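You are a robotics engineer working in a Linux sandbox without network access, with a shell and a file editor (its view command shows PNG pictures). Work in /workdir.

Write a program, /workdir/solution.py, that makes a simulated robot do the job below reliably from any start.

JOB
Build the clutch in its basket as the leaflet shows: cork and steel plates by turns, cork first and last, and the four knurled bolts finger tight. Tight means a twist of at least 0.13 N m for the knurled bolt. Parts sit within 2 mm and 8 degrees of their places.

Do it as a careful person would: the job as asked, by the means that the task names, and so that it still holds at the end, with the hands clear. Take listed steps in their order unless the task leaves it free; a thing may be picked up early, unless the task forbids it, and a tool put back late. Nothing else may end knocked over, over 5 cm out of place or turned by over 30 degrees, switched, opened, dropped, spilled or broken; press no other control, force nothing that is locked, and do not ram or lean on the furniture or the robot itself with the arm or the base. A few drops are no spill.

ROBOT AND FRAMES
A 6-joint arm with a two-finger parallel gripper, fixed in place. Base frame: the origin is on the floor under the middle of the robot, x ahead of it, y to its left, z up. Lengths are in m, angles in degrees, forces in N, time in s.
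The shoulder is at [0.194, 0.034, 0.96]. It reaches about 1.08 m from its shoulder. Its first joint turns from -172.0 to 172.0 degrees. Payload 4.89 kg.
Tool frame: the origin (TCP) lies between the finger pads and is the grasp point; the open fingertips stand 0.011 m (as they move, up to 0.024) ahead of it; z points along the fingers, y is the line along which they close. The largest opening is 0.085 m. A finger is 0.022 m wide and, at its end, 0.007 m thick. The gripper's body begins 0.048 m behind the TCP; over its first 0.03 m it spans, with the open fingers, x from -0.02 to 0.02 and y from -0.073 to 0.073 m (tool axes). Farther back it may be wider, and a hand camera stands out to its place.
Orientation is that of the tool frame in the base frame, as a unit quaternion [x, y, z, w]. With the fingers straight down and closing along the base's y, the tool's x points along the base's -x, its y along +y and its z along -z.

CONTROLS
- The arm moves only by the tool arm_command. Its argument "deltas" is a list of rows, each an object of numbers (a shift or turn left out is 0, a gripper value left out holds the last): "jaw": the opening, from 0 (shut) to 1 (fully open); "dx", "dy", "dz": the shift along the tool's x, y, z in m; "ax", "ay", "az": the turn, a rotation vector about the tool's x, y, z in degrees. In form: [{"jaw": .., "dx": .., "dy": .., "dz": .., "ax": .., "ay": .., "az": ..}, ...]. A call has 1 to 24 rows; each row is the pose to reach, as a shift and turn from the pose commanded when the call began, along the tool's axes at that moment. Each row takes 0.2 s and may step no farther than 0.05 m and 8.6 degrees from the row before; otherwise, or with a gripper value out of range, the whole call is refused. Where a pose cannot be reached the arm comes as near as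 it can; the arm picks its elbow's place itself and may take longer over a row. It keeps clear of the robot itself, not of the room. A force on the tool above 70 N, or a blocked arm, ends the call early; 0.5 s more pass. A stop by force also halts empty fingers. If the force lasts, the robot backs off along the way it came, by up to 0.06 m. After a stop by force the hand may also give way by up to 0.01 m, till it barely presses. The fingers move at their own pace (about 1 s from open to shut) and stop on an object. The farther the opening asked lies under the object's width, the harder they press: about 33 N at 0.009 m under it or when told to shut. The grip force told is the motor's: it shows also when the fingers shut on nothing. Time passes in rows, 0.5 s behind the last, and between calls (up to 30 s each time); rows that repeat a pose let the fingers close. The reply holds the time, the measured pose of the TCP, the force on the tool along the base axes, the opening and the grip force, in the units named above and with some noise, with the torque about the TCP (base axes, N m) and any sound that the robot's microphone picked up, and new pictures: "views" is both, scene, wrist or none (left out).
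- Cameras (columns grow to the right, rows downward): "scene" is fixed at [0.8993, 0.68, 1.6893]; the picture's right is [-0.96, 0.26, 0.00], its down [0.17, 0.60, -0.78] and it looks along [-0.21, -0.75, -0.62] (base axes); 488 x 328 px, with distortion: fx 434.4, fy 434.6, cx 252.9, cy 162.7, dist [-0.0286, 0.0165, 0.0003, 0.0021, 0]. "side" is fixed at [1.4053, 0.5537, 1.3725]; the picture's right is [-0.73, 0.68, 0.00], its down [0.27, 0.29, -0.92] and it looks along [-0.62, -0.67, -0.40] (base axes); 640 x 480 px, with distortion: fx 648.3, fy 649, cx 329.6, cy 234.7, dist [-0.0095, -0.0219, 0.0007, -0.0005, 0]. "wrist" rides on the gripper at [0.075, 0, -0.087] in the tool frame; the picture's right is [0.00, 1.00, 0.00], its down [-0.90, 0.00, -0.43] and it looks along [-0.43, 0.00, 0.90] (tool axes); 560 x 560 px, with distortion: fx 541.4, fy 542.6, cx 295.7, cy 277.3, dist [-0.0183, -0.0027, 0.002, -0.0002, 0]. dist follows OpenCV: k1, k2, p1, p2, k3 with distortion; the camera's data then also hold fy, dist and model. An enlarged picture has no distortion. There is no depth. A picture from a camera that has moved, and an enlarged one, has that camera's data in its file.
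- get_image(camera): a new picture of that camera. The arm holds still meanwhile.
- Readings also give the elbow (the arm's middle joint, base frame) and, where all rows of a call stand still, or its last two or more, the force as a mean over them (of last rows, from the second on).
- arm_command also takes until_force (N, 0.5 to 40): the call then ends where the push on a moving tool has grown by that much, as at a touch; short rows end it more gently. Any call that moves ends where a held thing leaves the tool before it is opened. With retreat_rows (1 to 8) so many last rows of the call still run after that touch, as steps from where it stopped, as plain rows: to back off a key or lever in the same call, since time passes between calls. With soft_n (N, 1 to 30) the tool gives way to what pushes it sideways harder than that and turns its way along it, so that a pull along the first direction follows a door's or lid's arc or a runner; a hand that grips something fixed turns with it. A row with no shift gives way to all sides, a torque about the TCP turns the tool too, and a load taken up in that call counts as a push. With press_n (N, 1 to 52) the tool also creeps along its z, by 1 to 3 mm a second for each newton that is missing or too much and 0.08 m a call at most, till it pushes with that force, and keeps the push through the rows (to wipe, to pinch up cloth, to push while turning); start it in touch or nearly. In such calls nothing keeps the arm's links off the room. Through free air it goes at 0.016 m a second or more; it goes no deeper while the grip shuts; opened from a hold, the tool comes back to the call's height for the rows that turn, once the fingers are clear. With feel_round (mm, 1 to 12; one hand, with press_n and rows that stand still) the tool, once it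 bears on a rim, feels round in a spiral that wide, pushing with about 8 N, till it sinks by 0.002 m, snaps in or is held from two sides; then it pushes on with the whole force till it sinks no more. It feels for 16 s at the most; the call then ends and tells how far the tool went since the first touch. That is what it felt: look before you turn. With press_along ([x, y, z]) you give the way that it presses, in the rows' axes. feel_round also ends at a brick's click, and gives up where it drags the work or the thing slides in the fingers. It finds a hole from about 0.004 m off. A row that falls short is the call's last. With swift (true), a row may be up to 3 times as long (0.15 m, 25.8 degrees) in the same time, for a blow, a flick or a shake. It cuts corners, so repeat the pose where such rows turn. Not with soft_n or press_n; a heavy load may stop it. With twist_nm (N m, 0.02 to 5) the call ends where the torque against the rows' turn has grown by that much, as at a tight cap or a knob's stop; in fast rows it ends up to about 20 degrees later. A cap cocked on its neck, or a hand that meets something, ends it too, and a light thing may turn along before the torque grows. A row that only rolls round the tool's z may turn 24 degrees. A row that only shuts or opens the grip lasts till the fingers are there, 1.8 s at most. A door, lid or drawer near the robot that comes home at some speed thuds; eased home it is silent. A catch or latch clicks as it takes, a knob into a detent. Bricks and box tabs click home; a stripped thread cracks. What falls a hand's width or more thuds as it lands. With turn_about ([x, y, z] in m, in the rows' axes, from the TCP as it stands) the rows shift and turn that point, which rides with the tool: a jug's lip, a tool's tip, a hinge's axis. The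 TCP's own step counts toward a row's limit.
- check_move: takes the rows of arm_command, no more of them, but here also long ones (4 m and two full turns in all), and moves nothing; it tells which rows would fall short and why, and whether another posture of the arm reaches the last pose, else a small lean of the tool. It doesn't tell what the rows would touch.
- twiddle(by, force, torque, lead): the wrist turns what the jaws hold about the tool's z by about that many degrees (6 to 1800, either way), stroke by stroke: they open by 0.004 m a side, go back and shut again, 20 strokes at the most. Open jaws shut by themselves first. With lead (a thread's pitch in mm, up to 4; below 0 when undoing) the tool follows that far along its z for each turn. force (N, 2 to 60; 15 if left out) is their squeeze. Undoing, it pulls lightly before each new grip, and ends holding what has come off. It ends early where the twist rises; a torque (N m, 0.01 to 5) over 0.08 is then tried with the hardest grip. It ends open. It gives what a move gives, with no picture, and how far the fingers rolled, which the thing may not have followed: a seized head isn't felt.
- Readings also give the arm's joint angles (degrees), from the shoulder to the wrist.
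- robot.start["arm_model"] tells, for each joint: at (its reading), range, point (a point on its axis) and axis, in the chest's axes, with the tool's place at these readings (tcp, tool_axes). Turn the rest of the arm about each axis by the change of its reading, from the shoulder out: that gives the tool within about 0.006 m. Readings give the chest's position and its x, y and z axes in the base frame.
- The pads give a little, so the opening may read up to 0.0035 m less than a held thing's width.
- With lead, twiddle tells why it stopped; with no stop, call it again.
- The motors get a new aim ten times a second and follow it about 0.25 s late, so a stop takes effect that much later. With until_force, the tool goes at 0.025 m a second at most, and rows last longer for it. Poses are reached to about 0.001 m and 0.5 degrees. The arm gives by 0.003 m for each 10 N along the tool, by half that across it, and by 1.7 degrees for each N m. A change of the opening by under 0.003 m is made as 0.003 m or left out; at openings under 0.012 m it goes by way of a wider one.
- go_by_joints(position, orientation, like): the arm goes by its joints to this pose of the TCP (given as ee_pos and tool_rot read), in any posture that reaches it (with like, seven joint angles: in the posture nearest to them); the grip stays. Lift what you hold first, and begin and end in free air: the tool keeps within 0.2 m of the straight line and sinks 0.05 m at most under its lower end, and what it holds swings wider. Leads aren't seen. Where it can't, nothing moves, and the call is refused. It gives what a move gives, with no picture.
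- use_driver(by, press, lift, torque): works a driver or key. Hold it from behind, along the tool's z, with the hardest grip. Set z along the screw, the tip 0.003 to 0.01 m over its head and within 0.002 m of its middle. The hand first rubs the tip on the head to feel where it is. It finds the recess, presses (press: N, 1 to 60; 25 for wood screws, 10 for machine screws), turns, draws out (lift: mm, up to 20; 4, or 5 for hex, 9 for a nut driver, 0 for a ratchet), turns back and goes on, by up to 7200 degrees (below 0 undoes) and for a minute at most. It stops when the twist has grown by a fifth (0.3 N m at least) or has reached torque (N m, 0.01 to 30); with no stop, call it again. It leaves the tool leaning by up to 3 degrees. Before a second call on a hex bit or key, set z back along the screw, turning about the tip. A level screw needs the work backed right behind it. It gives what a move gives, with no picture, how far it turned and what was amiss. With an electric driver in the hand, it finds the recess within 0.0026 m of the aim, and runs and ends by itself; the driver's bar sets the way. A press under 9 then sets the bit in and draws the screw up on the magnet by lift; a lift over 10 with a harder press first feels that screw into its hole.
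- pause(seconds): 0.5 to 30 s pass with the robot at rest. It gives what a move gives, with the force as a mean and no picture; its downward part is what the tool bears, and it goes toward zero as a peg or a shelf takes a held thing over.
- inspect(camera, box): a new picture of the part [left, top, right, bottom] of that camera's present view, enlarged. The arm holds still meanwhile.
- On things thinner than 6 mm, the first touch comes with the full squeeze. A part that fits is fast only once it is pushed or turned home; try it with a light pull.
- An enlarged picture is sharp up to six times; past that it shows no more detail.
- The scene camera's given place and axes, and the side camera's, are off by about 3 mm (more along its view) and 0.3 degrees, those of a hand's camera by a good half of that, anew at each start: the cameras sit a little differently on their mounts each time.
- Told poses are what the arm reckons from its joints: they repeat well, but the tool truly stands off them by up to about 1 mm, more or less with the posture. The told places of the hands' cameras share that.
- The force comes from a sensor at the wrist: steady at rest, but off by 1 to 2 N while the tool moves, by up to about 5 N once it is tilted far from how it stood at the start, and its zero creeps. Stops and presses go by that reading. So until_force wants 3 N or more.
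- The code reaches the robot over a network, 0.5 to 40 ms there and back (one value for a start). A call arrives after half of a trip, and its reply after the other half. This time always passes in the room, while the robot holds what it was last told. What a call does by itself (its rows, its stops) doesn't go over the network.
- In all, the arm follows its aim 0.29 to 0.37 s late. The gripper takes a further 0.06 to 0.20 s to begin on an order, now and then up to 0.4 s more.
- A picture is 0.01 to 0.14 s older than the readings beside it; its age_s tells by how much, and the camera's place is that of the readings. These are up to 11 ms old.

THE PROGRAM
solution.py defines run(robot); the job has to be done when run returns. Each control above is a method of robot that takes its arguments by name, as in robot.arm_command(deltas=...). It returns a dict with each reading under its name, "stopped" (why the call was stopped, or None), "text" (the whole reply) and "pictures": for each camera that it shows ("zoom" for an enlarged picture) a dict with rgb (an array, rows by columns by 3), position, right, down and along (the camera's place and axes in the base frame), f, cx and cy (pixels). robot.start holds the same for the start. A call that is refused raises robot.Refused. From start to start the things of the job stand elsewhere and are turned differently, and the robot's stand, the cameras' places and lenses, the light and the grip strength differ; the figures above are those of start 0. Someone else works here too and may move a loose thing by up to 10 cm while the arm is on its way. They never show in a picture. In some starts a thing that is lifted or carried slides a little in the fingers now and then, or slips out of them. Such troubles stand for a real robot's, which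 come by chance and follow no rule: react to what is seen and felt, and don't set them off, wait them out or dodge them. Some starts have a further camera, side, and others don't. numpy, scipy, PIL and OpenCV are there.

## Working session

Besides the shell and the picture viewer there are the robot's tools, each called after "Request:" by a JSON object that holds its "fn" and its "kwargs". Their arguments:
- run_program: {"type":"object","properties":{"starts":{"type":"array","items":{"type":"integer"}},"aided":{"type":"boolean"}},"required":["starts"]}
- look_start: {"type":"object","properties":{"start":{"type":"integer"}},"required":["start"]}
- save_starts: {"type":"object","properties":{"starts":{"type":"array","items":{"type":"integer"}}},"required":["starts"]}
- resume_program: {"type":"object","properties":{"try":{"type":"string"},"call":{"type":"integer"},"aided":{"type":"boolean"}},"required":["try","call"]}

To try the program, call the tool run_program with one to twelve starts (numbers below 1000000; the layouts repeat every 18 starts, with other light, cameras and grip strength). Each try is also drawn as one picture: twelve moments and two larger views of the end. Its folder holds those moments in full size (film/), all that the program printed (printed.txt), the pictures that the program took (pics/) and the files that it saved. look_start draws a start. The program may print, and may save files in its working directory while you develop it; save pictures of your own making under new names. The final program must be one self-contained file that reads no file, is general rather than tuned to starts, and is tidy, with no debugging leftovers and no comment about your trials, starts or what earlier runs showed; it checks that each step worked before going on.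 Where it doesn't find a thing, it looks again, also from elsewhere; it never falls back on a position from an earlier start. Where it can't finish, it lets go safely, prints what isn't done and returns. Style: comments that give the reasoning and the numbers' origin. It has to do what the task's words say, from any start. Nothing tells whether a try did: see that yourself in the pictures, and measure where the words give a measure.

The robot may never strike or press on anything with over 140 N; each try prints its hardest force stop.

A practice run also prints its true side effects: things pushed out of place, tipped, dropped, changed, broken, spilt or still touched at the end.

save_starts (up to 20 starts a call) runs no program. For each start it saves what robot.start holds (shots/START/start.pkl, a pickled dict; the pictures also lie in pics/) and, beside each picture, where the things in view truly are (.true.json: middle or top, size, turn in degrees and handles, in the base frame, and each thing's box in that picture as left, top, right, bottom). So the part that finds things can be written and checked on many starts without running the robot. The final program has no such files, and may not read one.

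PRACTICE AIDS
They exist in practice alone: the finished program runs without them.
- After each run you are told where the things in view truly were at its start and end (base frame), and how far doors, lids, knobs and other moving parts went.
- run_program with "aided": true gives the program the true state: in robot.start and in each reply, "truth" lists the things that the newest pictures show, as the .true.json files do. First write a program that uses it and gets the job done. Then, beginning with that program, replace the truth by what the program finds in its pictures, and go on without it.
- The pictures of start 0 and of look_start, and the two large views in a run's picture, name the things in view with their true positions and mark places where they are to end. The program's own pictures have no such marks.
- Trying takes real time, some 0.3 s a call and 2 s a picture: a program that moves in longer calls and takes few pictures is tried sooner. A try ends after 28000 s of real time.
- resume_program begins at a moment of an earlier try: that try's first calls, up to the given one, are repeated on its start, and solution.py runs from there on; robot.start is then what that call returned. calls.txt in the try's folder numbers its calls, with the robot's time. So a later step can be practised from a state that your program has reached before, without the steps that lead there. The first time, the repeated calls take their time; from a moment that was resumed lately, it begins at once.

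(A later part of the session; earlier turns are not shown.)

View /workdir/pics/m1.png

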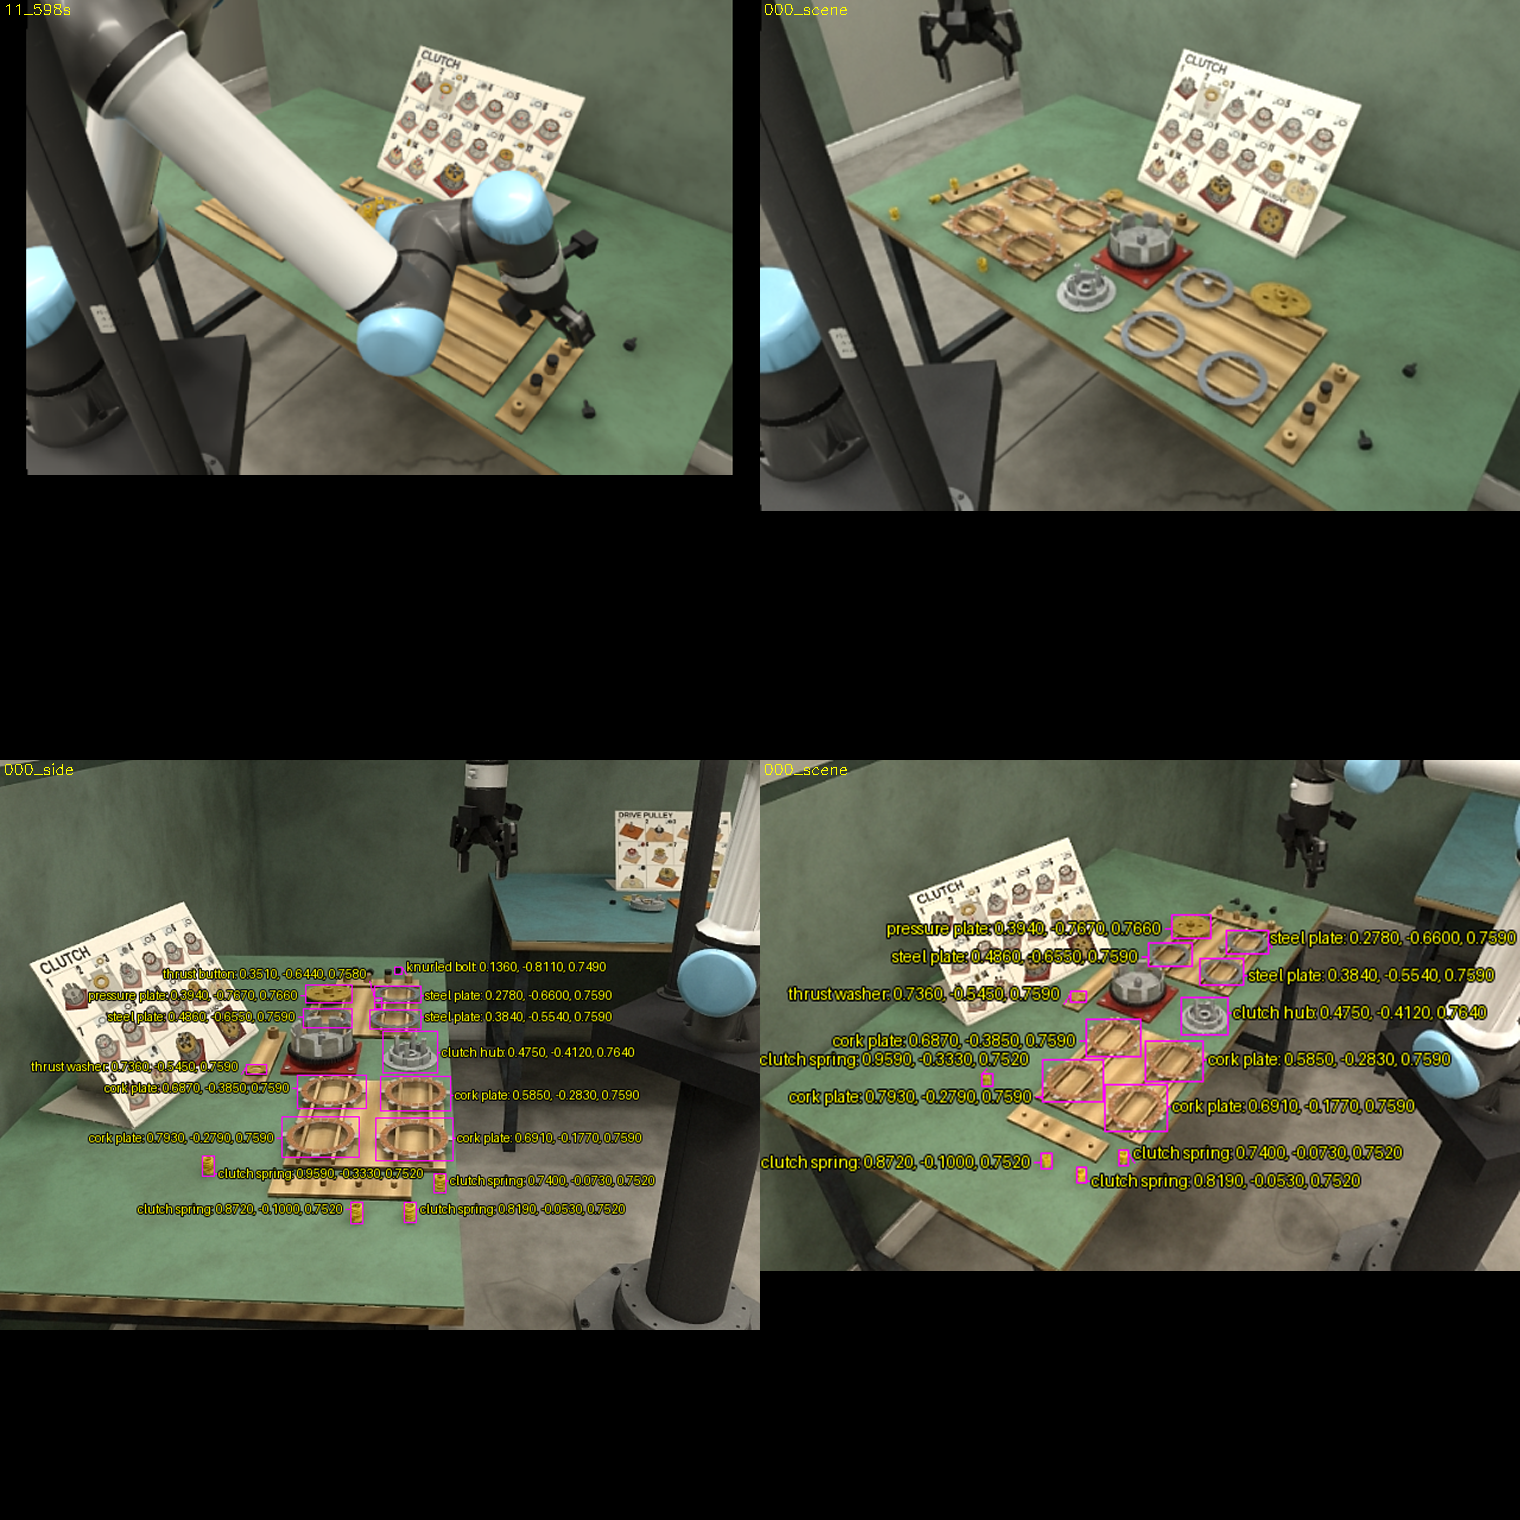

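```bash
cd /workdir && wc -l src/*.py dev/*.py && cat src/a_geometry.py src/b_arm.py
```

```text
   330 src/a_geometry.py
   233 src/b_arm.py
   283 src/c_vision.py
   267 src/d_bench.py
   177 src/e_plan.py
   370 src/f_job.py
    60 dev/base.py
    47 dev/base2.py
    32 dev/base3.py
    11 dev/build.py
    15 dev/f_basket.py
    21 dev/f_boards.py
    44 dev/f_parts.py
    44 dev/fit.py
    28 dev/fit2.py
     9 dev/g1.py
    18 dev/g2.py
    16 dev/g3.py
    32 dev/g4.py
    63 dev/geo.py
    32 dev/kin.py
    35 dev/load.py
    14 dev/mont.py
    21 dev/show.py
    48 dev/survey_run.py
    41 dev/t_col.py
     8 dev/t_crop.py
    44 dev/t_find.py
    15 dev/t_lay.py
    20 dev/t_red.py
    15 dev/t_v.py
    44 dev/wrap.py
    21 dev/x_kin.py
  2458 total
"""Builds the clutch in its basket, in the leaflet's order: thrust washer, hub, cork and steel
plates by turns (cork first and last), pressure plate, thrust button, four springs, four bolts.

Every part is found by fitting a model of its edges to pictures of the hand camera, is measured
once more between the fingers just before it goes in, and is looked at after it was let go.

Lengths are in mm and angles in degrees; only the calls to the robot are in metres.
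"""
import collections
import copy
import functools
import itertools

import cv2
import numpy as np
from scipy import ndimage
from scipy.spatial import cKDTree
from scipy.spatial.transform import Rotation

cv2.setNumThreads(1)

# --------------------------------------------------------------------------------------------
# Poses
# --------------------------------------------------------------------------------------------

X, Y, Z = np.eye(3)


def unit(v):
    return v / np.maximum(np.linalg.norm(v, axis=-1, keepdims=True), 1e-9)


def turn(axis, angle=1.0):
    """The rotation by so many degrees about an axis (or by a rotation vector alone)."""
    return cv2.Rodrigues(np.radians(np.asarray(axis, float) * angle))[0]


def turn_vector(R):
    return Rotation.from_matrix(R).as_rotvec(degrees=True)


def heading(angle):
    return np.array([np.cos(np.radians(angle)), np.sin(np.radians(angle)), 0.0])


def bearing(v):
    return np.degrees(np.arctan2(v[1], v[0]))


def angle_between(a, b):
    return np.degrees(np.arccos(np.clip(unit(a) @ unit(b), -1, 1)))


def swing(a, b):
    """The shortest rotation that takes direction a to direction b."""
    axis = np.cross(a, b)
    return turn(unit(axis) if np.linalg.norm(axis) > 1e-9 else X, angle_between(a, b))


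def wrap(angle, period=360.0):
    return (angle + period / 2) % period - period / 2


def level_distance(a, b):
    return float(np.hypot(a[0] - b[0], a[1] - b[1]))


class Pose:
    """A place p with axes R; calling it takes points from its own frame to the outer one."""

    def __init__(self, p=(0, 0, 0), R=np.eye(3)):
        self.p, self.R = np.array(p, float), R

    def __call__(self, points):
        return np.asarray(points, float) @ self.R.T + self.p

    def __matmul__(self, other):
        return Pose(self(other.p), self.R @ other.R)

    def __add__(self, shift):
        return Pose(self.p + shift, self.R)

    def inverse(self):
        return Pose(-self.p @ self.R, self.R.T)

    def local(self, points):
        return (points - self.p) @ self.R

    def turned(self, R, about):
        return Pose(about + R @ (self.p - about), R @ self.R)

    @property
    def axis(self):
        return self.R[:, 2]

    @property
    def yaw(self):
        return bearing(self.R[:, 0])


def upright(p, yaw=0.0):
    return Pose(p, turn(Z, yaw))


# --------------------------------------------------------------------------------------------
# Shapes
# --------------------------------------------------------------------------------------------
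# A body is a grid of points (corners of a cross-section by stations along a sweep) that closes
# on itself in both directions.

def revolved(section, at=(0, 0), stations=72):
    """The body that a cross-section of (radius, height) corners sweeps round an upright axis."""
    r, z = np.array(section, float).T[:, :, None]
    a = np.linspace(0, 2 * np.pi, stations, endpoint=False)
    return np.stack([at[0] + r * np.cos(a), at[1] + r * np.sin(a), z + 0 * a], -1)


def tube(inner, outer, foot, top, at=(0, 0), stations=72):
    return revolved([(inner, foot), (outer, foot), (outer, top), (inner, top)], at, stations)


def capped(grid):
    """Closes an open sweep by drawing each end together in its middle."""
    ends = [np.broadcast_to(grid[:, [i]].mean(0), grid[:, :1].shape) for i in (0, -1)]
    return np.concatenate([ends[0], grid, ends[1]], 1)


def block(x0, x1, y0, y1, foot, top):
    corners = [(x0, foot), (x1, foot), (x1, top), (x0, top)]
    return capped(np.array([[(x, y, z) for y in (y0, y1)] for x, z in corners], float))


def between_slots(section):
    """An eighth of a wall with slots every 45 degrees; corners are (radius, height, half slot)."""
    r, z, half = np.array(section, float).T[:, :, None]
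    edge = np.arcsin(half / r)
    a = edge + np.linspace(0, 1, 9) * (np.pi / 4 - 2 * edge)
    return capped(np.stack([r * np.cos(a), r * np.sin(a), z + 0 * a], -1))


def all_round(body, count):
    return [body @ turn(Z, 360 * i / count).T for i in range(count)]


def patch_points(grid, spacing):
    """Points all over the faces of a body."""
    corners = [grid, np.roll(grid, -1, 0), np.roll(grid, -1, 1), np.roll(grid, (-1, -1), (0, 1))]
    points = []
    for a, b, c, d in zip(*corners):
        u = np.linspace(0, 1, int(np.linalg.norm(b - a, axis=1).max() / spacing) + 2)
        v = np.linspace(0, 1, int(np.linalg.norm([c - a, d - b], axis=2).max() / spacing) + 2)
        u, v = u[:, None, None, None], v[:, None, None]
        points.append(((1 - v) * (a + u * (b - a)) + v * (c + u * (d - c))).reshape(-1, 3))
    return np.concatenate(points)


def edge_samples(grid, spacing):
    """Rows of (point, direction, normal of one face, normal of the other) along a body's edges."""
    across, along = np.roll(grid, -1, 0), np.roll(grid, -1, 1)
    area = np.cross(np.roll(across, -1, 1) - grid, along - across)
    normal = unit(area) * np.sign((area * grid).sum())
    rows = []
    for end, axis in ((along, 0), (across, 1)):
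        a, b, n, m = (v.reshape(-1, 3) for v in (grid, end, normal, np.roll(normal, 1, axis)))
        length = np.linalg.norm(b - a, axis=1)
        real = (length > 0.1) & (abs(n).sum(1) > 0.5) & (abs(m).sum(1) > 0.5)
        for i in np.flatnonzero(real & ((n * m).sum(1) < 0.99999)):
            count = max(1, round(length[i] / spacing))
            for t in (np.arange(count) + 0.5) / count:
                rows.append([a[i] + t * (b[i] - a[i]), (b[i] - a[i]) / length[i], n[i], m[i]])
    return np.array(rows)


class Shape:
    """A rigid thing's edges (to find it in pictures) and volume (what it hides and blocks).

    `period` is the turn about its axis after which it looks the same, 0 for a round thing.
    `plain` bodies add volume but no edges; `holes` are bores right through. Edges below
    `shown_from` don't count: the narrow sides of plates and boards lie in shadow or mirror it.
    """

    def __init__(self, name, colours, bodies, period=0, plain=(), holes=(), shown_from=0):
        self.name, self.colours, self.period = name, colours, period
        corners = np.concatenate([b.reshape(-1, 3) for b in [*bodies, *plain]])
        self.radius = np.hypot(corners[:, 0], corners[:, 1]).max()
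        self.height = corners[:, 2].max()
        self.middle = Z * self.height / 2

        # None of the shapes has a gap along its axis, so two height maps hold the volume.
        self.cell = max(self.radius / 130, 0.2)
        self.size = 2 * int(self.radius / self.cell) + 5
        self.foot = np.full(self.size ** 2, np.inf)
        self.top = -self.foot
        for body in [*bodies, *plain]:
            points = patch_points(body, 0.65 * self.cell)
            np.minimum.at(self.foot, self.cell_of(points), points[:, 2])
            np.maximum.at(self.top, self.cell_of(points), points[:, 2])
        for hole in holes:
            self.top[self.cell_of(patch_points(hole, 0.65 * self.cell))] = -np.inf

        spacing = float(np.clip(self.radius / 25, 0.8, 3.0))
        edges = np.concatenate([edge_samples(body, spacing) for body in bodies])
        point, _, n, m = edges.transpose(1, 0, 2)
        # Where bodies join, an edge of one lies in the face of the other and doesn't show.
        out = min(2 * self.cell, 1.5)
        buried = self.holds(point + out * (n - 0.4 * m)) | self.holds(point + out * (m - 0.4 * n))
        edges = edges[~buried & (point[:, 2] > shown_from - 0.1)]
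        # A bore's wall faces inward.
        inward = np.array([[1, 1, 1], [1, 1, 1], [-1, -1, 1], [-1, -1, 1]])
        self.edges = np.concatenate([edges, *[edge_samples(h, spacing) * inward for h in holes]])

        self.mesh = float(np.clip(self.radius / 25, 1.5, max(2.5, self.height / 25)))
        skin = np.concatenate([patch_points(b, 0.8 * self.mesh) for b in [*bodies, *plain]])
        self.skin = skin[np.unique(np.round(skin / self.mesh), axis=0, return_index=True)[1]]
        for hole in holes:
            self.skin = self.skin[np.isfinite(self.top[self.cell_of(self.skin)])]
        # In random order, so that the first few are a fair sample.
        self.edges, self.skin = map(np.random.default_rng(0).permutation, (self.edges, self.skin))

    def cell_of(self, points):
        ij = np.rint(points[..., :2] / self.cell).astype(int) + self.size // 2
        ij = np.clip(ij, 0, self.size - 1)
        return ij[..., 0] * self.size + ij[..., 1]

    def holds(self, points):
        cell, z = self.cell_of(points), points[..., 2]
        return (z > self.foot[cell]) & (z < self.top[cell])

    def blocks(self, rays):
        """Which rays (rows of points) pass through it, also between two of their points."""
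        middle, half = (rays[:, 1:] + rays[:, :-1]) / 2, abs(np.diff(rays[..., 2])) / 2
        cell, z = self.cell_of(middle), middle[..., 2]
        return ((z + half > self.foot[cell]) & (z - half < self.top[cell])).any(1)

    def carrying(self, things, shown):
        """This shape with upright things on it, as one. Only those of the `shown` shapes add
        their edges; the others sit too loosely to be measured by."""
        whole = copy.copy(self)
        across = self.cell * (np.arange(self.size) - self.size // 2)
        cells = np.array(list(itertools.product(across, across, [0])))
        for thing in things:
            shape, pose = thing.shape, thing.pose
            cell = shape.cell_of(pose.local(cells))
            whole.foot = np.minimum(whole.foot, shape.foot[cell] + pose.p[2])
            whole.top = np.maximum(whole.top, shape.top[cell] + pose.p[2])
            whole.skin = np.concatenate([whole.skin, thing.skin])
            if shape in shown:
                edges = shape.edges @ pose.R.T + np.outer([1, 0, 0, 0], pose.p)
                whole.edges = np.concatenate([whole.edges, edges])
        point, _, n, m = whole.edges.transpose(1, 0, 2)
        whole.edges = whole.edges[~whole.holds(point + 2 * self.cell * unit(n + m))]
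        whole.edges, whole.skin = map(np.random.default_rng(0).permutation, (whole.edges, whole.skin))
        return whole


class Thing:
    def __init__(self, shape, pose, sure=1.0):
        self.shape, self.pose, self.sure = shape, pose, sure

    @property
    def centre(self):
        return self.pose(self.shape.middle)

    @property
    def skin(self):
        return self.pose(self.shape.skin)


UNSEEN, GREEN, WOOD, BROWN, BRASS, YELLOW, GREY, DARK, BLACK, RED, MIXED = range(11)

# All dimensions were measured in close pictures taken from several sides. A shape's origin is
# the middle of its foot, as it stands in the finished clutch.
POSTS = [26.0 * heading(45 + 90 * i) for i in range(4)]
POST_TOP, FLANGE = 48.0, 4.0
BASE_SIDE = 139.4
BASKET_FLOOR, BASKET_RIM = 33.6, 67.5
BOARD_TOP, RAIL_TOP = 8.0, 18.0

BASKET = Shape(
    "basket", [GREY, DARK, RED, BLACK],
    [block(-69.7, 69.7, -69.7, 69.7, 0, 7.3), tube(0, 58.55, 22, BASKET_FLOOR),
     block(-6.9, 6.9, -6.9, 6.9, BASKET_FLOOR, 53),
     revolved([(0, 53), (6.6, 53), (4.5, 56.9), (0, 56.9)], stations=36),
     *all_round(between_slots([(54.5, BASKET_FLOOR, 6.63), (58.55, BASKET_FLOOR, 6.63),
                               (58.55, 63, 6.63), (58.55, BASKET_RIM, 9.4),
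                               (56.4, BASKET_RIM, 9.4), (54.5, 63, 6.63)]), 8)],
    period=90, plain=[tube(0, 67, 7.3, 22)])
WASHER = Shape("thrust washer", [BRASS, YELLOW], [tube(9.95, 17.8, 0, 2)], shown_from=2)
HUB = Shape(
    "hub", [GREY, DARK],
    [tube(33.1, 52.4, 0, FLANGE), tube(33.1, 36.7, FLANGE, 24),
     *all_round(between_slots([(36.7, FLANGE, 4.25), (40.5, FLANGE, 4.25), (40.5, 20.5, 4.25),
                               (39, 24, 6.2), (36.7, 24, 6.2)]), 8),
     *all_round(block(7.25, 9, -7.25, 7.25, 0, 15.5), 4),
     *[tube(3.1, 4.9, FLANGE, POST_TOP, at, 24) for at in POSTS]],
    period=90, plain=[tube(10.3, 33.1, 0, FLANGE), tube(9, 14.2, FLANGE, 15.6)])
CORK = Shape("cork plate", [BROWN, GREY, DARK],
             [tube(41.9, 53, 0, 3), *all_round(block(52.5, 58.9, -5.9, 5.9, 0, 3), 8)],
             period=45, shown_from=3)
STEEL = Shape("steel plate", [GREY, DARK],
              [tube(41.4, 52.4, 0, 2), *all_round(block(38.3, 42, -3.5, 3.5, 0, 2), 8)],
              period=45, shown_from=2)
PRESSURE_PLATE = Shape("pressure plate", [BRASS, YELLOW],
                       [tube(0, 52.45, 0, 4), tube(5, 11.35, 4, 15.5, stations=48)], 90,
                       holes=[tube(0, 5.7, 0, 4, at, 32) for at in POSTS])
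BUTTON = Shape("thrust button", [GREY, DARK],
               [tube(0, 4.35, 0, 10, stations=36),
                revolved([(0, 10), (8.25, 10), (8.25, 19.1), (5, 20.1), (0, 20.6)], stations=48)])
# A coil of round wire shows the outline of a tube with rounded ends.
SPRING = Shape("spring", [YELLOW, BRASS], [revolved(
    [1.17 * heading(a)[:2] + (6.88, z) for z, first in ((21.9, 0), (1.9, 180))
     for a in first + np.linspace(0, 180, 7)], stations=48)])
BOLT = Shape("bolt", [BLACK, DARK],
             [tube(0, 3, 0, 17, stations=24), tube(0, 9, 17, 27, stations=48)])



def board(length, width, fittings, period=180):
    plank = block(-length / 2, length / 2, -width / 2, width / 2, 0, BOARD_TOP)
    return Shape("board", [WOOD], [plank, *fittings], period, shown_from=BOARD_TOP)


RACK = board(280, 240, [block(-138, 138, y - 3, y + 3, BOARD_TOP, RAIL_TOP) for y in (-98, -46, 46, 98)])
WASHER_BOARD = board(229, 44, [block(-90.5, -78.5, -20, 20, BOARD_TOP, RAIL_TOP),
                               tube(4.9, 11, BOARD_TOP, 28, (84.5, 0), 24)], period=360)
PEG_BOARD = board(200, 44, [tube(0, 3.8, BOARD_TOP, 18, (x, 0), 24) for x in (-75, -25, 25, 75)])
BOLT_BOARD = board(200, 44, [tube(3.2, 9.1, BOARD_TOP, 27, (x, 0), 24) for x in (-75, -25, 25, 75)])
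# An A3 sheet that leans back by 27 degrees; its origin is the middle of its lower edge.
LEAFLET = Shape("leaflet", [GREY], [capped(np.array(
    [[(x, y, z) for y in (-212, 212)] for x, z in ((-160, 0), (0, 0), (-130, 270), (-140, 270))], float))])


# --------------------------------------------------------------------------------------------
# The arm
# --------------------------------------------------------------------------------------------

OPEN = 85.0
REACH = 1080.0
# The hand camera in the tool frame (axes: right, down, along), as the task gives it.
CAMERA_AXIS = unit(np.array([-0.4302, 0.0, 0.9027]))
CAMERA = Pose([74.8, 0, -86.7], np.array([Y, np.cross(CAMERA_AXIS, Y), CAMERA_AXIS]).T)
STRAIGHT_DOWN = 25.5  # the tool's lean at which the camera looks straight down


def fingertip(opening):
    """How far the tips stand ahead of the TCP: the fingers swing on links 57 mm long, which
    gives the task's 11 mm when open and 24 mm when nearly shut."""
    return np.sqrt(57.06 ** 2 - (opening / 2 - 5) ** 2) - 32


def tool_axes(side, lean=0.0):
    """Fingers down with the camera toward the bearing `side`; a lean raises the camera."""
    x = heading(side)
    return np.array([x, np.cross(-Z, x), -Z]).T @ turn(Y, lean)


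class Kinematics:
    """Joint angles in closed form, for the posture that the arm starts in (elbow up)."""

    def __init__(self, start):
        model = start["arm_model"]
        chest = np.array(start["chest position"])
        point, axis = 1000 * (np.array(model["point"]) + chest), np.array(model["axis"])
        tcp = 1000 * (np.array(model["tcp"]) + chest)
        self.base = point[0]
        self.upper_arm = np.linalg.norm(np.cross(point[3] - point[1], axis[1]))
        self.forearm = np.linalg.norm(np.cross(point[4] - point[3], axis[1]))
        self.offset = (point[5] - point[0]) @ axis[1]
        self.wrist = abs((tcp - point[5]) @ axis[5])
        self.hand = (tcp - point[5]) @ axis[6]
        self.low, self.high = np.delete(np.array(model["range"]), 2, 0).T  # one is a dummy

    def joints(self, tool):
        """The six angles for a tool pose, or None where it is out of reach."""
        x, z = tool.R[:, 0], tool.axis
        w = tool.p - self.hand * z - self.base
        reach = np.hypot(w[0], w[1])
        if reach < 2 * self.offset:
            return None
        pan = bearing(w) - np.degrees(np.arcsin(self.offset / reach))
        out, side = heading(pan), heading(pan + 90)
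        link = unit(np.cross(z, side))
        far, high = (w - self.wrist * link) @ np.array([out, Z]).T
        bend = (far ** 2 + high ** 2 - self.upper_arm ** 2 - self.forearm ** 2) \
            / (2 * self.upper_arm * self.forearm)
        if abs(bend) > 1:
            return None
        elbow = np.degrees(np.arccos(bend))
        lift = bearing([high, far]) - bearing(self.upper_arm * X + self.forearm * heading(elbow))
        pitch = bearing([link @ out, -link[2]])
        roll = bearing([-x @ link, -x @ np.cross(z, link)])
        return np.array([pan, lift, elbow, lift + elbow - pitch, angle_between(z, side), roll])

    def axes(self, joints):
        pan, lift, elbow, wrist, yaw, roll = joints
        side = heading(pan + 90)
        link = turn(side, lift + elbow - wrist) @ heading(pan)
        z = turn(link, -yaw) @ side
        x = turn(z, roll) @ -link
        return np.array([x, np.cross(z, x), z]).T

    def allows(self, tool):
        """Whether a pose is reached with room to spare: clear of the joints' ends, and of the
        stretched elbow and folded wrist, where small moves need large turns."""
        q = self.joints(tool)
        return (q is not None and (q > self.low + 4).all() and (q < self.high - 4).all()
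                and q[2] > 14 and 18 < q[4] < 162)

    def housings(self, tool):
        """The middles of the wrist's three motor housings."""
        side = heading(self.joints(tool)[0] + 90)
        last = tool.p - self.hand * tool.axis
        middle = last - self.wrist * unit(np.cross(tool.axis, side))
        return np.array([last, middle, middle - self.offset * side])

    def path(self, start, end, step=45.0):
        """Rows from one pose to another. The TCP goes straight; the tool turns as it would
        with evenly turning joints, so that it never meets the end of the last joint."""
        q0, q1 = self.joints(start), self.joints(end)
        if q0 is None or q1 is None or np.linalg.norm(turn_vector(start.R.T @ end.R)) < 8 \
                and abs(q1[5] - q0[5]) < 180:
            whole = turn_vector(start.R.T @ end.R)
            sweep, axes = np.linalg.norm(whole), lambda t: start.R @ turn(whole, t)
        else:
            def axes(t):
                return self.axes(q0 + t * (q1 - q0))
            sweep = 10 * max(np.linalg.norm(turn_vector(axes(t).T @ axes(t + 0.1)))
                             for t in np.arange(10) / 10)
        count = max(1, int(np.ceil(max(np.linalg.norm(end.p - start.p) / step, sweep / 8))))
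        return [Pose(start.p + t * (end.p - start.p), axes(t))
                for t in np.arange(1, count + 1) / count]


class Arm:
    """Moves the tool and takes pictures.

    Rows count from the commanded pose, which the readings don't give, so it is carried along
    in `aim`. `pose` is where the tool is known to be: it differs from the aim by up to a
    millimetre and half a degree, an error that stays as it is during short shifts.
    """

    def __init__(self, robot):
        self.robot = robot
        self.kinematics = Kinematics(robot.start)
        self.mount = Pose()  # the camera's true place relative to its told one
        self.cast = None  # the colour cast of the light, once it is known
        self.lens = {key: robot.start["pictures"]["wrist"][key] for key in ("f", "cx", "cy", "rgb")}
        self.adopt(robot.start)

    def adopt(self, reply):
        """Takes the pose from the readings, after a call that chose its own way."""
        self.reply = reply
        self.aim = self.pose = self.read_pose()

    def read_pose(self):
        return Pose(1000 * np.array(self.reply["ee_pos"]),
                    Rotation.from_quat(self.reply["tool_rot"]).as_matrix())

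    @property
    def opening(self):
        return 1000 * self.reply["gripper_width"]

    def send(self, poses, opening=None, **options):
        """One call with these poses as rows; tells whether it ran to its end."""
        rows = []
        for pose in poses:
            step = self.aim.inverse() @ pose
            row = dict(zip(("dx", "dy", "dz", "ax", "ay", "az"),
                           map(float, [*step.p / 1000, *turn_vector(step.R)])))
            if opening is not None:
                row["jaw"] = float(np.clip(opening / OPEN, 0, 1))
            rows.append(row)
        self.reply = self.robot.arm_command(deltas=rows, **options)
        before, end = self.aim, poses[-1]
        if "press_n" in options or level_distance(self.read_pose().p, end.p) > 3 \
                and "until_force" not in options:
            note("  SHORT", self.read_pose().p - end.p, self.kinematics.joints(end), self.reply["text"])  #D
            self.adopt(self.reply)
            return False
        if self.reply["stopped"]:
            # The aim is left on the rows' line, as far along as the tool got.
            way = unit(end.p - before.p)
            end = before + way * ((self.read_pose().p - self.pose.p) @ way)
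            if "until_force" not in options:
                self.adopt(self.reply)
                return False
        self.aim, self.pose = end, self.pose @ before.inverse() @ end
        return not self.reply["stopped"]

    def follow(self, poses, opening=None, **options):
        """Runs through any number of rows; 20 rows of 8 degrees stay under half a turn."""
        return all(self.send(poses[i:i + 20], opening, **options) for i in range(0, len(poses), 20))

    def move(self, *corners, opening=None):
        """Through poses in free air. The arm lags, so it is given a row's time at each corner
        and two at the end."""
        rows = [self.aim]
        for corner in corners:
            rows += self.kinematics.path(rows[-1], corner) + [corner]
        done = self.follow(rows[1:] + rows[-1:], opening)
        self.pose = self.aim
        return done

    def shift(self, by, R=np.eye(3), step=12.0):
        """A short move, which keeps the known difference between aim and pose."""
        target = self.aim.turned(R, self.aim.p) + by
        return self.follow(self.kinematics.path(self.aim, target, step) + [target] * 2)

    def correct(self, target, point, slack):
        """A short move that brings the tool itself, rather than the aim, to a pose. Even a
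        small turn leaves the arm up to a millimetre off, so an error of under `slack` degrees
        is left as it is, and only `point` (in the tool frame) is brought to its place."""
        R = target.R @ self.pose.R.T
        if np.linalg.norm(turn_vector(R)) < slack:
            return self.shift(target(point) - self.pose(point))
        return self.shift(target.p - self.pose.p, R)

    def feel(self, by, force=4.0):
        """Shifts slowly until something pushes back; gives the length that is left."""
        target = self.pose.p + by
        rows = self.kinematics.path(self.aim, self.aim + by, 1.5)
        self.follow(rows + rows[-1:], until_force=force)
        return float((target - self.pose.p) @ unit(by))

    def grip(self, opening):
        self.send([self.aim] * 3, opening)

    def look(self, at=None, radius=None):
        """A picture of the hand camera, enlarged on a ball round `at` if that is given."""
        if at is None:
            picture = self.robot.get_image(camera="wrist")["pictures"]["wrist"]
        else:
            x, y, depth = (self.pose @ CAMERA @ self.mount).local(at)
            lens, size = self.lens, self.lens["rgb"].shape[0]
            half = np.clip(lens["f"] * radius / depth, size / 12, size / 2)  # six times at most
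            u, v = np.clip([lens["cx"] + lens["f"] * x / depth, lens["cy"] + lens["f"] * y / depth],
                           half, size - half)
            box = [int(c) for c in (u - half, v - half, u + half, v + half)]
            picture = self.robot.inspect(camera="wrist", box=box)["pictures"]["zoom"]
        view = View(picture, self.mount, self.opening, self.cast)
        # The camera's told place is the finest reading of the tool's pose. The aim is drawn
        # toward it only slowly, which evens out the error of each single move.
        self.pose = view.tool
        error = turn_vector(self.pose.R @ self.aim.R.T)
        self.aim = Pose(self.aim.p + 0.5 * (self.pose.p - self.aim.p), turn(error, 0.1) @ self.aim.R)
        return view


def view_pose(target, distance, side, lean):
    """The tool pose from which the camera has a point in the middle of its picture."""
    R = tool_axes(side, lean)
    return Pose(target - R @ CAMERA(Z * distance), R)


def finger_boxes(opening, spread=0.0):
    """The two fingers as boxes (low corner, high corner) in the tool frame: pad, the link
    behind it, and the knuckle. They take in the room for opening by `spread` to each side."""
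    y, tip = opening / 2, fingertip(opening)
    one = np.array([[(-11, y, tip - 37.5), (11, y + 7, tip)],
                    [(-7.5, y + 7, tip - 37.5), (7.5, y + 13, tip - 3)],
                    [(-14, y + 1, tip - 70), (14, y + 27, tip - 33)]])
    one[:, 1, 1] += spread
    return np.concatenate([one, np.sort(one * [1, -1, 1], axis=1)])
```

```bash
cd /workdir && cat src/e_plan.py
```

```text
# --------------------------------------------------------------------------------------------
# Planning grasps and ways
# --------------------------------------------------------------------------------------------

# Behind the fingers: the gripper's body as the task gives it, its thicker back, and the camera.
HAND = np.array([[(-20, -73, -78), (20, 73, -48)], [(-40, -45, -190), (40, 45, -70)],
                 [(58, -17, -118), (99, 17, -78)]])
HOUSING = 70.0  # a ball of this radius holds a wrist motor
RELEASE = 2.0  # each finger backs off by this much to let go


def hand_boxes(opening, spread=0.0):
    return np.concatenate([finger_boxes(opening, spread), HAND])


def lowest(tool, boxes):
    """The height of the lowest corner of boxes that ride on the tool."""
    return tool.p[2] + (boxes * tool.R[2]).min(1).sum(1).min()


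class Room:
    """What the hand has to keep clear of: the bench's top, and points all over the things."""

    def __init__(self, kinematics, floor, things, thinned=1):
        self.kinematics, self.floor = kinematics, floor
        self.points = cKDTree(np.concatenate([thing.skin[::thinned] for thing in things]))

    def gap(self, tool, boxes, enough):
        """How far boxes on the tool, and the wrist, stay from everything, up to `enough`.
        A pose out of reach has no gap."""
        if not self.kinematics.allows(tool):
            return 0.0
        wrist = self.points.query(self.kinematics.housings(tool), distance_upper_bound=2 * HOUSING)[0]
        gap = min(enough, lowest(tool, boxes) - self.floor, wrist.min() - HOUSING)
        for low, high in boxes:
            if gap <= 0:
                return 0.0
            near = self.points.query_ball_point(tool((low + high) / 2), np.linalg.norm(high - low) / 2 + gap,
                                                return_sorted=False)
            if near:
                p = tool.local(self.points.data[near])
                gap = min(gap, np.linalg.norm(np.maximum(low - p, p - high).clip(0), axis=1).min())
        return gap

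    def way(self, start, end, boxes):
        """The corners of the lowest way up, across and down that keeps 12 mm clear, or None.
        Carried low, a part that slips doesn't fall far."""
        for height in self.floor + np.geomspace(20, 420, 22):
            a, b = (pose + Z * max(0, height - pose.p[2]) for pose in (start, end))
            if all(self.gap(pose, boxes, 12) >= 12 for pose in [b, a, *self.kinematics.path(a, b, 20)]):
                return [high for high, low in ((a, start), (b, end)) if high.p[2] > low.p[2]] + [end]
        return None


class Grasp:
    """A tool pose in a part's frame, with the part's width there and a cost: 0 is a deep,
    straight hold, and about 10 stands for as much risk as 30 degrees of lean."""

    def __init__(self, point, closing, pointing, depth, width, cost=0.0):
        R = np.array([np.cross(closing, pointing), closing, pointing]).T
        self.tool = Pose(point + pointing * (depth - fingertip(width)), R)
        self.width, self.cost = width, cost


# Where the large parts are held: radius and height of the spot, its bearings, the width there,
# and how far the tips go past it. The plates are wider than the hand opens, so they are pinched
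# across their wall at a tab or tooth; the hub is held across two posts, the pressure plate by
# its boss with the fingers between the holes.
HOLDS = {WASHER: (0, 1, range(0, 180, 10), 35.6, (3, 2, 1.2, 0.4)),
         HUB: (0, 40, (45, 135), 61.8, (7,)),
         CORK: (49.65, 1.5, range(0, 360, 45), 18.5, (3.5, 2.3, 0.9)),
         STEEL: (45.35, 1, range(0, 360, 45), 14.1, (3, 1.8, 0.4)),
         PRESSURE_PLATE: (0, 10, (0, 90), 22.7, (4.5,))}
# The small parts are held by a cylinder: its lower and upper end, and its width.
BARRELS = {BUTTON: (10, 19, 16.5), SPRING: (0, 24, 16.1), BOLT: (17, 27, 18.0)}


def grasps(part):
    """The ways to hold a part as it lies."""
    shape, up = part.shape, part.pose.R[2]
    if shape in HOLDS:
        radius, height, bearings, width, depths = HOLDS[shape]
        for a, sign, depth in itertools.product(bearings, (1, -1), depths):
            yield Grasp(radius * heading(a) + height * Z, sign * heading(a), -Z * np.sign(up[2]),
                        depth, width, 4 * (depths[0] - depth))
        return
    foot, top, width = BARRELS[shape]
    line = np.linspace(foot, top, 41)[:, None] * Z
    middle = line.mean(0)
    for a, slant in itertools.product(bearing(up) + np.arange(0, 360, 15), range(-180, 180, 9)):
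        closing = heading(a)
        pointing = turn(closing, slant) @ -Z
        if abs(closing @ up) > 0.55 or angle_between(pointing, -up) > 58:
            continue
        sideways = np.cross(closing, pointing)
        for depth, aside in itertools.product((7, 4, 2.5, 1, -0.5, -2, -4), (0, -5, 5)):
            # The pads touch the cylinder along a line; the more of it, the firmer the hold.
            held = (top - foot) * np.mean(((line - middle) @ pointing < depth - 0.5)
                                          & (abs((line - middle) @ sideways - aside) < 10))
            if held > 3:
                cost = 2 * max(0, 9 - held) + 0.2 * abs(aside) + 15 * abs(closing @ up)
                yield Grasp(middle + aside * sideways, closing, pointing, depth, width, cost)


def lean_cost(tool):
    """Leaning costs more and more; the camera had better be on the upper side."""
    return (angle_between(tool.axis, -Z) / 10) ** 2 + 6 * max(0, -tool.R[2, 0])


def tightness(gap):
    """The cost of coming close: poses are right to about half a millimetre."""
    return np.inf if gap < 0.3 else 6 / gap - 2


def spins(shape, pose):
    """The poses that are the same for a part as the given one."""
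    return [pose.turned(turn(Z, a), pose.p) for a in range(0, 360, shape.period or 15)]


def plan_release(room, start, hold, width, places):
    """Of the places for a part that is held so, the one that is best to reach and to let go
    at, coming from the tool pose `start`; gives cost and place."""
    kinematics, boxes = room.kinematics, hand_boxes(width, RELEASE)
    roll, options = kinematics.joints(start)[5], []
    for place in places:
        tool = place @ hold
        if tool.axis[2] < -0.45 and kinematics.allows(tool) and kinematics.allows(tool + 80 * Z):
            options.append((lean_cost(tool) + abs(kinematics.joints(tool)[5] - roll) / 90, place))
    best = np.inf, None
    for cost, place in sorted(options, key=lambda option: option[0]):
        if cost < best[0]:
            best = min(best, (cost + tightness(room.gap(place @ hold, boxes, 3)), place), key=lambda b: b[0])
    return best


def plan_grasp(room, part, places):
    """The best grasp by which a part can be taken from where it is to one of the places, with
    the fingers' spread for taking it; or None."""
    options = []
    for grasp in grasps(part):
        arrival = min(lean_cost(place @ grasp.tool) for place in places[::24])
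        options.append((grasp.cost + lean_cost(part.pose @ grasp.tool), arrival, grasp))
    best_cost, best = 90, None
    for cost, arrival, grasp in sorted(options, key=lambda option: option[0] + option[1]):
        if cost + arrival >= best_cost:
            break
        tool = part.pose @ grasp.tool
        if not room.kinematics.allows(tool + 70 * Z):
            continue
        tight, spread = min((tightness(room.gap(tool, hand_boxes(grasp.width, spread), 3)) + extra, spread)
                            for spread, extra in ((4.5, 0), (2, 3)))
        if cost + tight + arrival < best_cost:
            cost += tight + plan_release(room, tool, grasp.tool, grasp.width, places)[0]
            if cost < best_cost:
                best_cost, best = cost, (grasp, spread)
    note("   grasp cost", round(best_cost, 1), "of", len(options))  #D
    return best


def plan_views(room, start, point, distance):
    """Two tool poses for looking at a point: steeply from above, yet about 35 degrees apart,
    so that they tell its height."""
    kinematics, boxes, options = room.kinematics, hand_boxes(OPEN), []
    for side, lean in itertools.product(range(0, 360, 30), (43, 25, 7, -11, -29)):
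        tool = view_pose(point, distance, side, lean)
        if room.gap(tool, boxes, 15) >= 15:
            options.append((tool, kinematics.joints(tool)[5], abs(lean - STRAIGHT_DOWN)))
    roll = kinematics.joints(start)[5]

    def cost(pair):
        (a, roll_a, slant_a), (b, roll_b, slant_b) = pair
        apart = angle_between(a.R @ CAMERA_AXIS, b.R @ CAMERA_AXIS)
        return ((slant_a ** 2 + slant_b ** 2) / 40 + 3 * max(0, 35 - apart)
                + (abs(roll_a - roll) + abs(roll_b - roll_a)) / 15)
    return [tool for tool, _, _ in min(itertools.permutations(options, 2), key=cost, default=options)]
```

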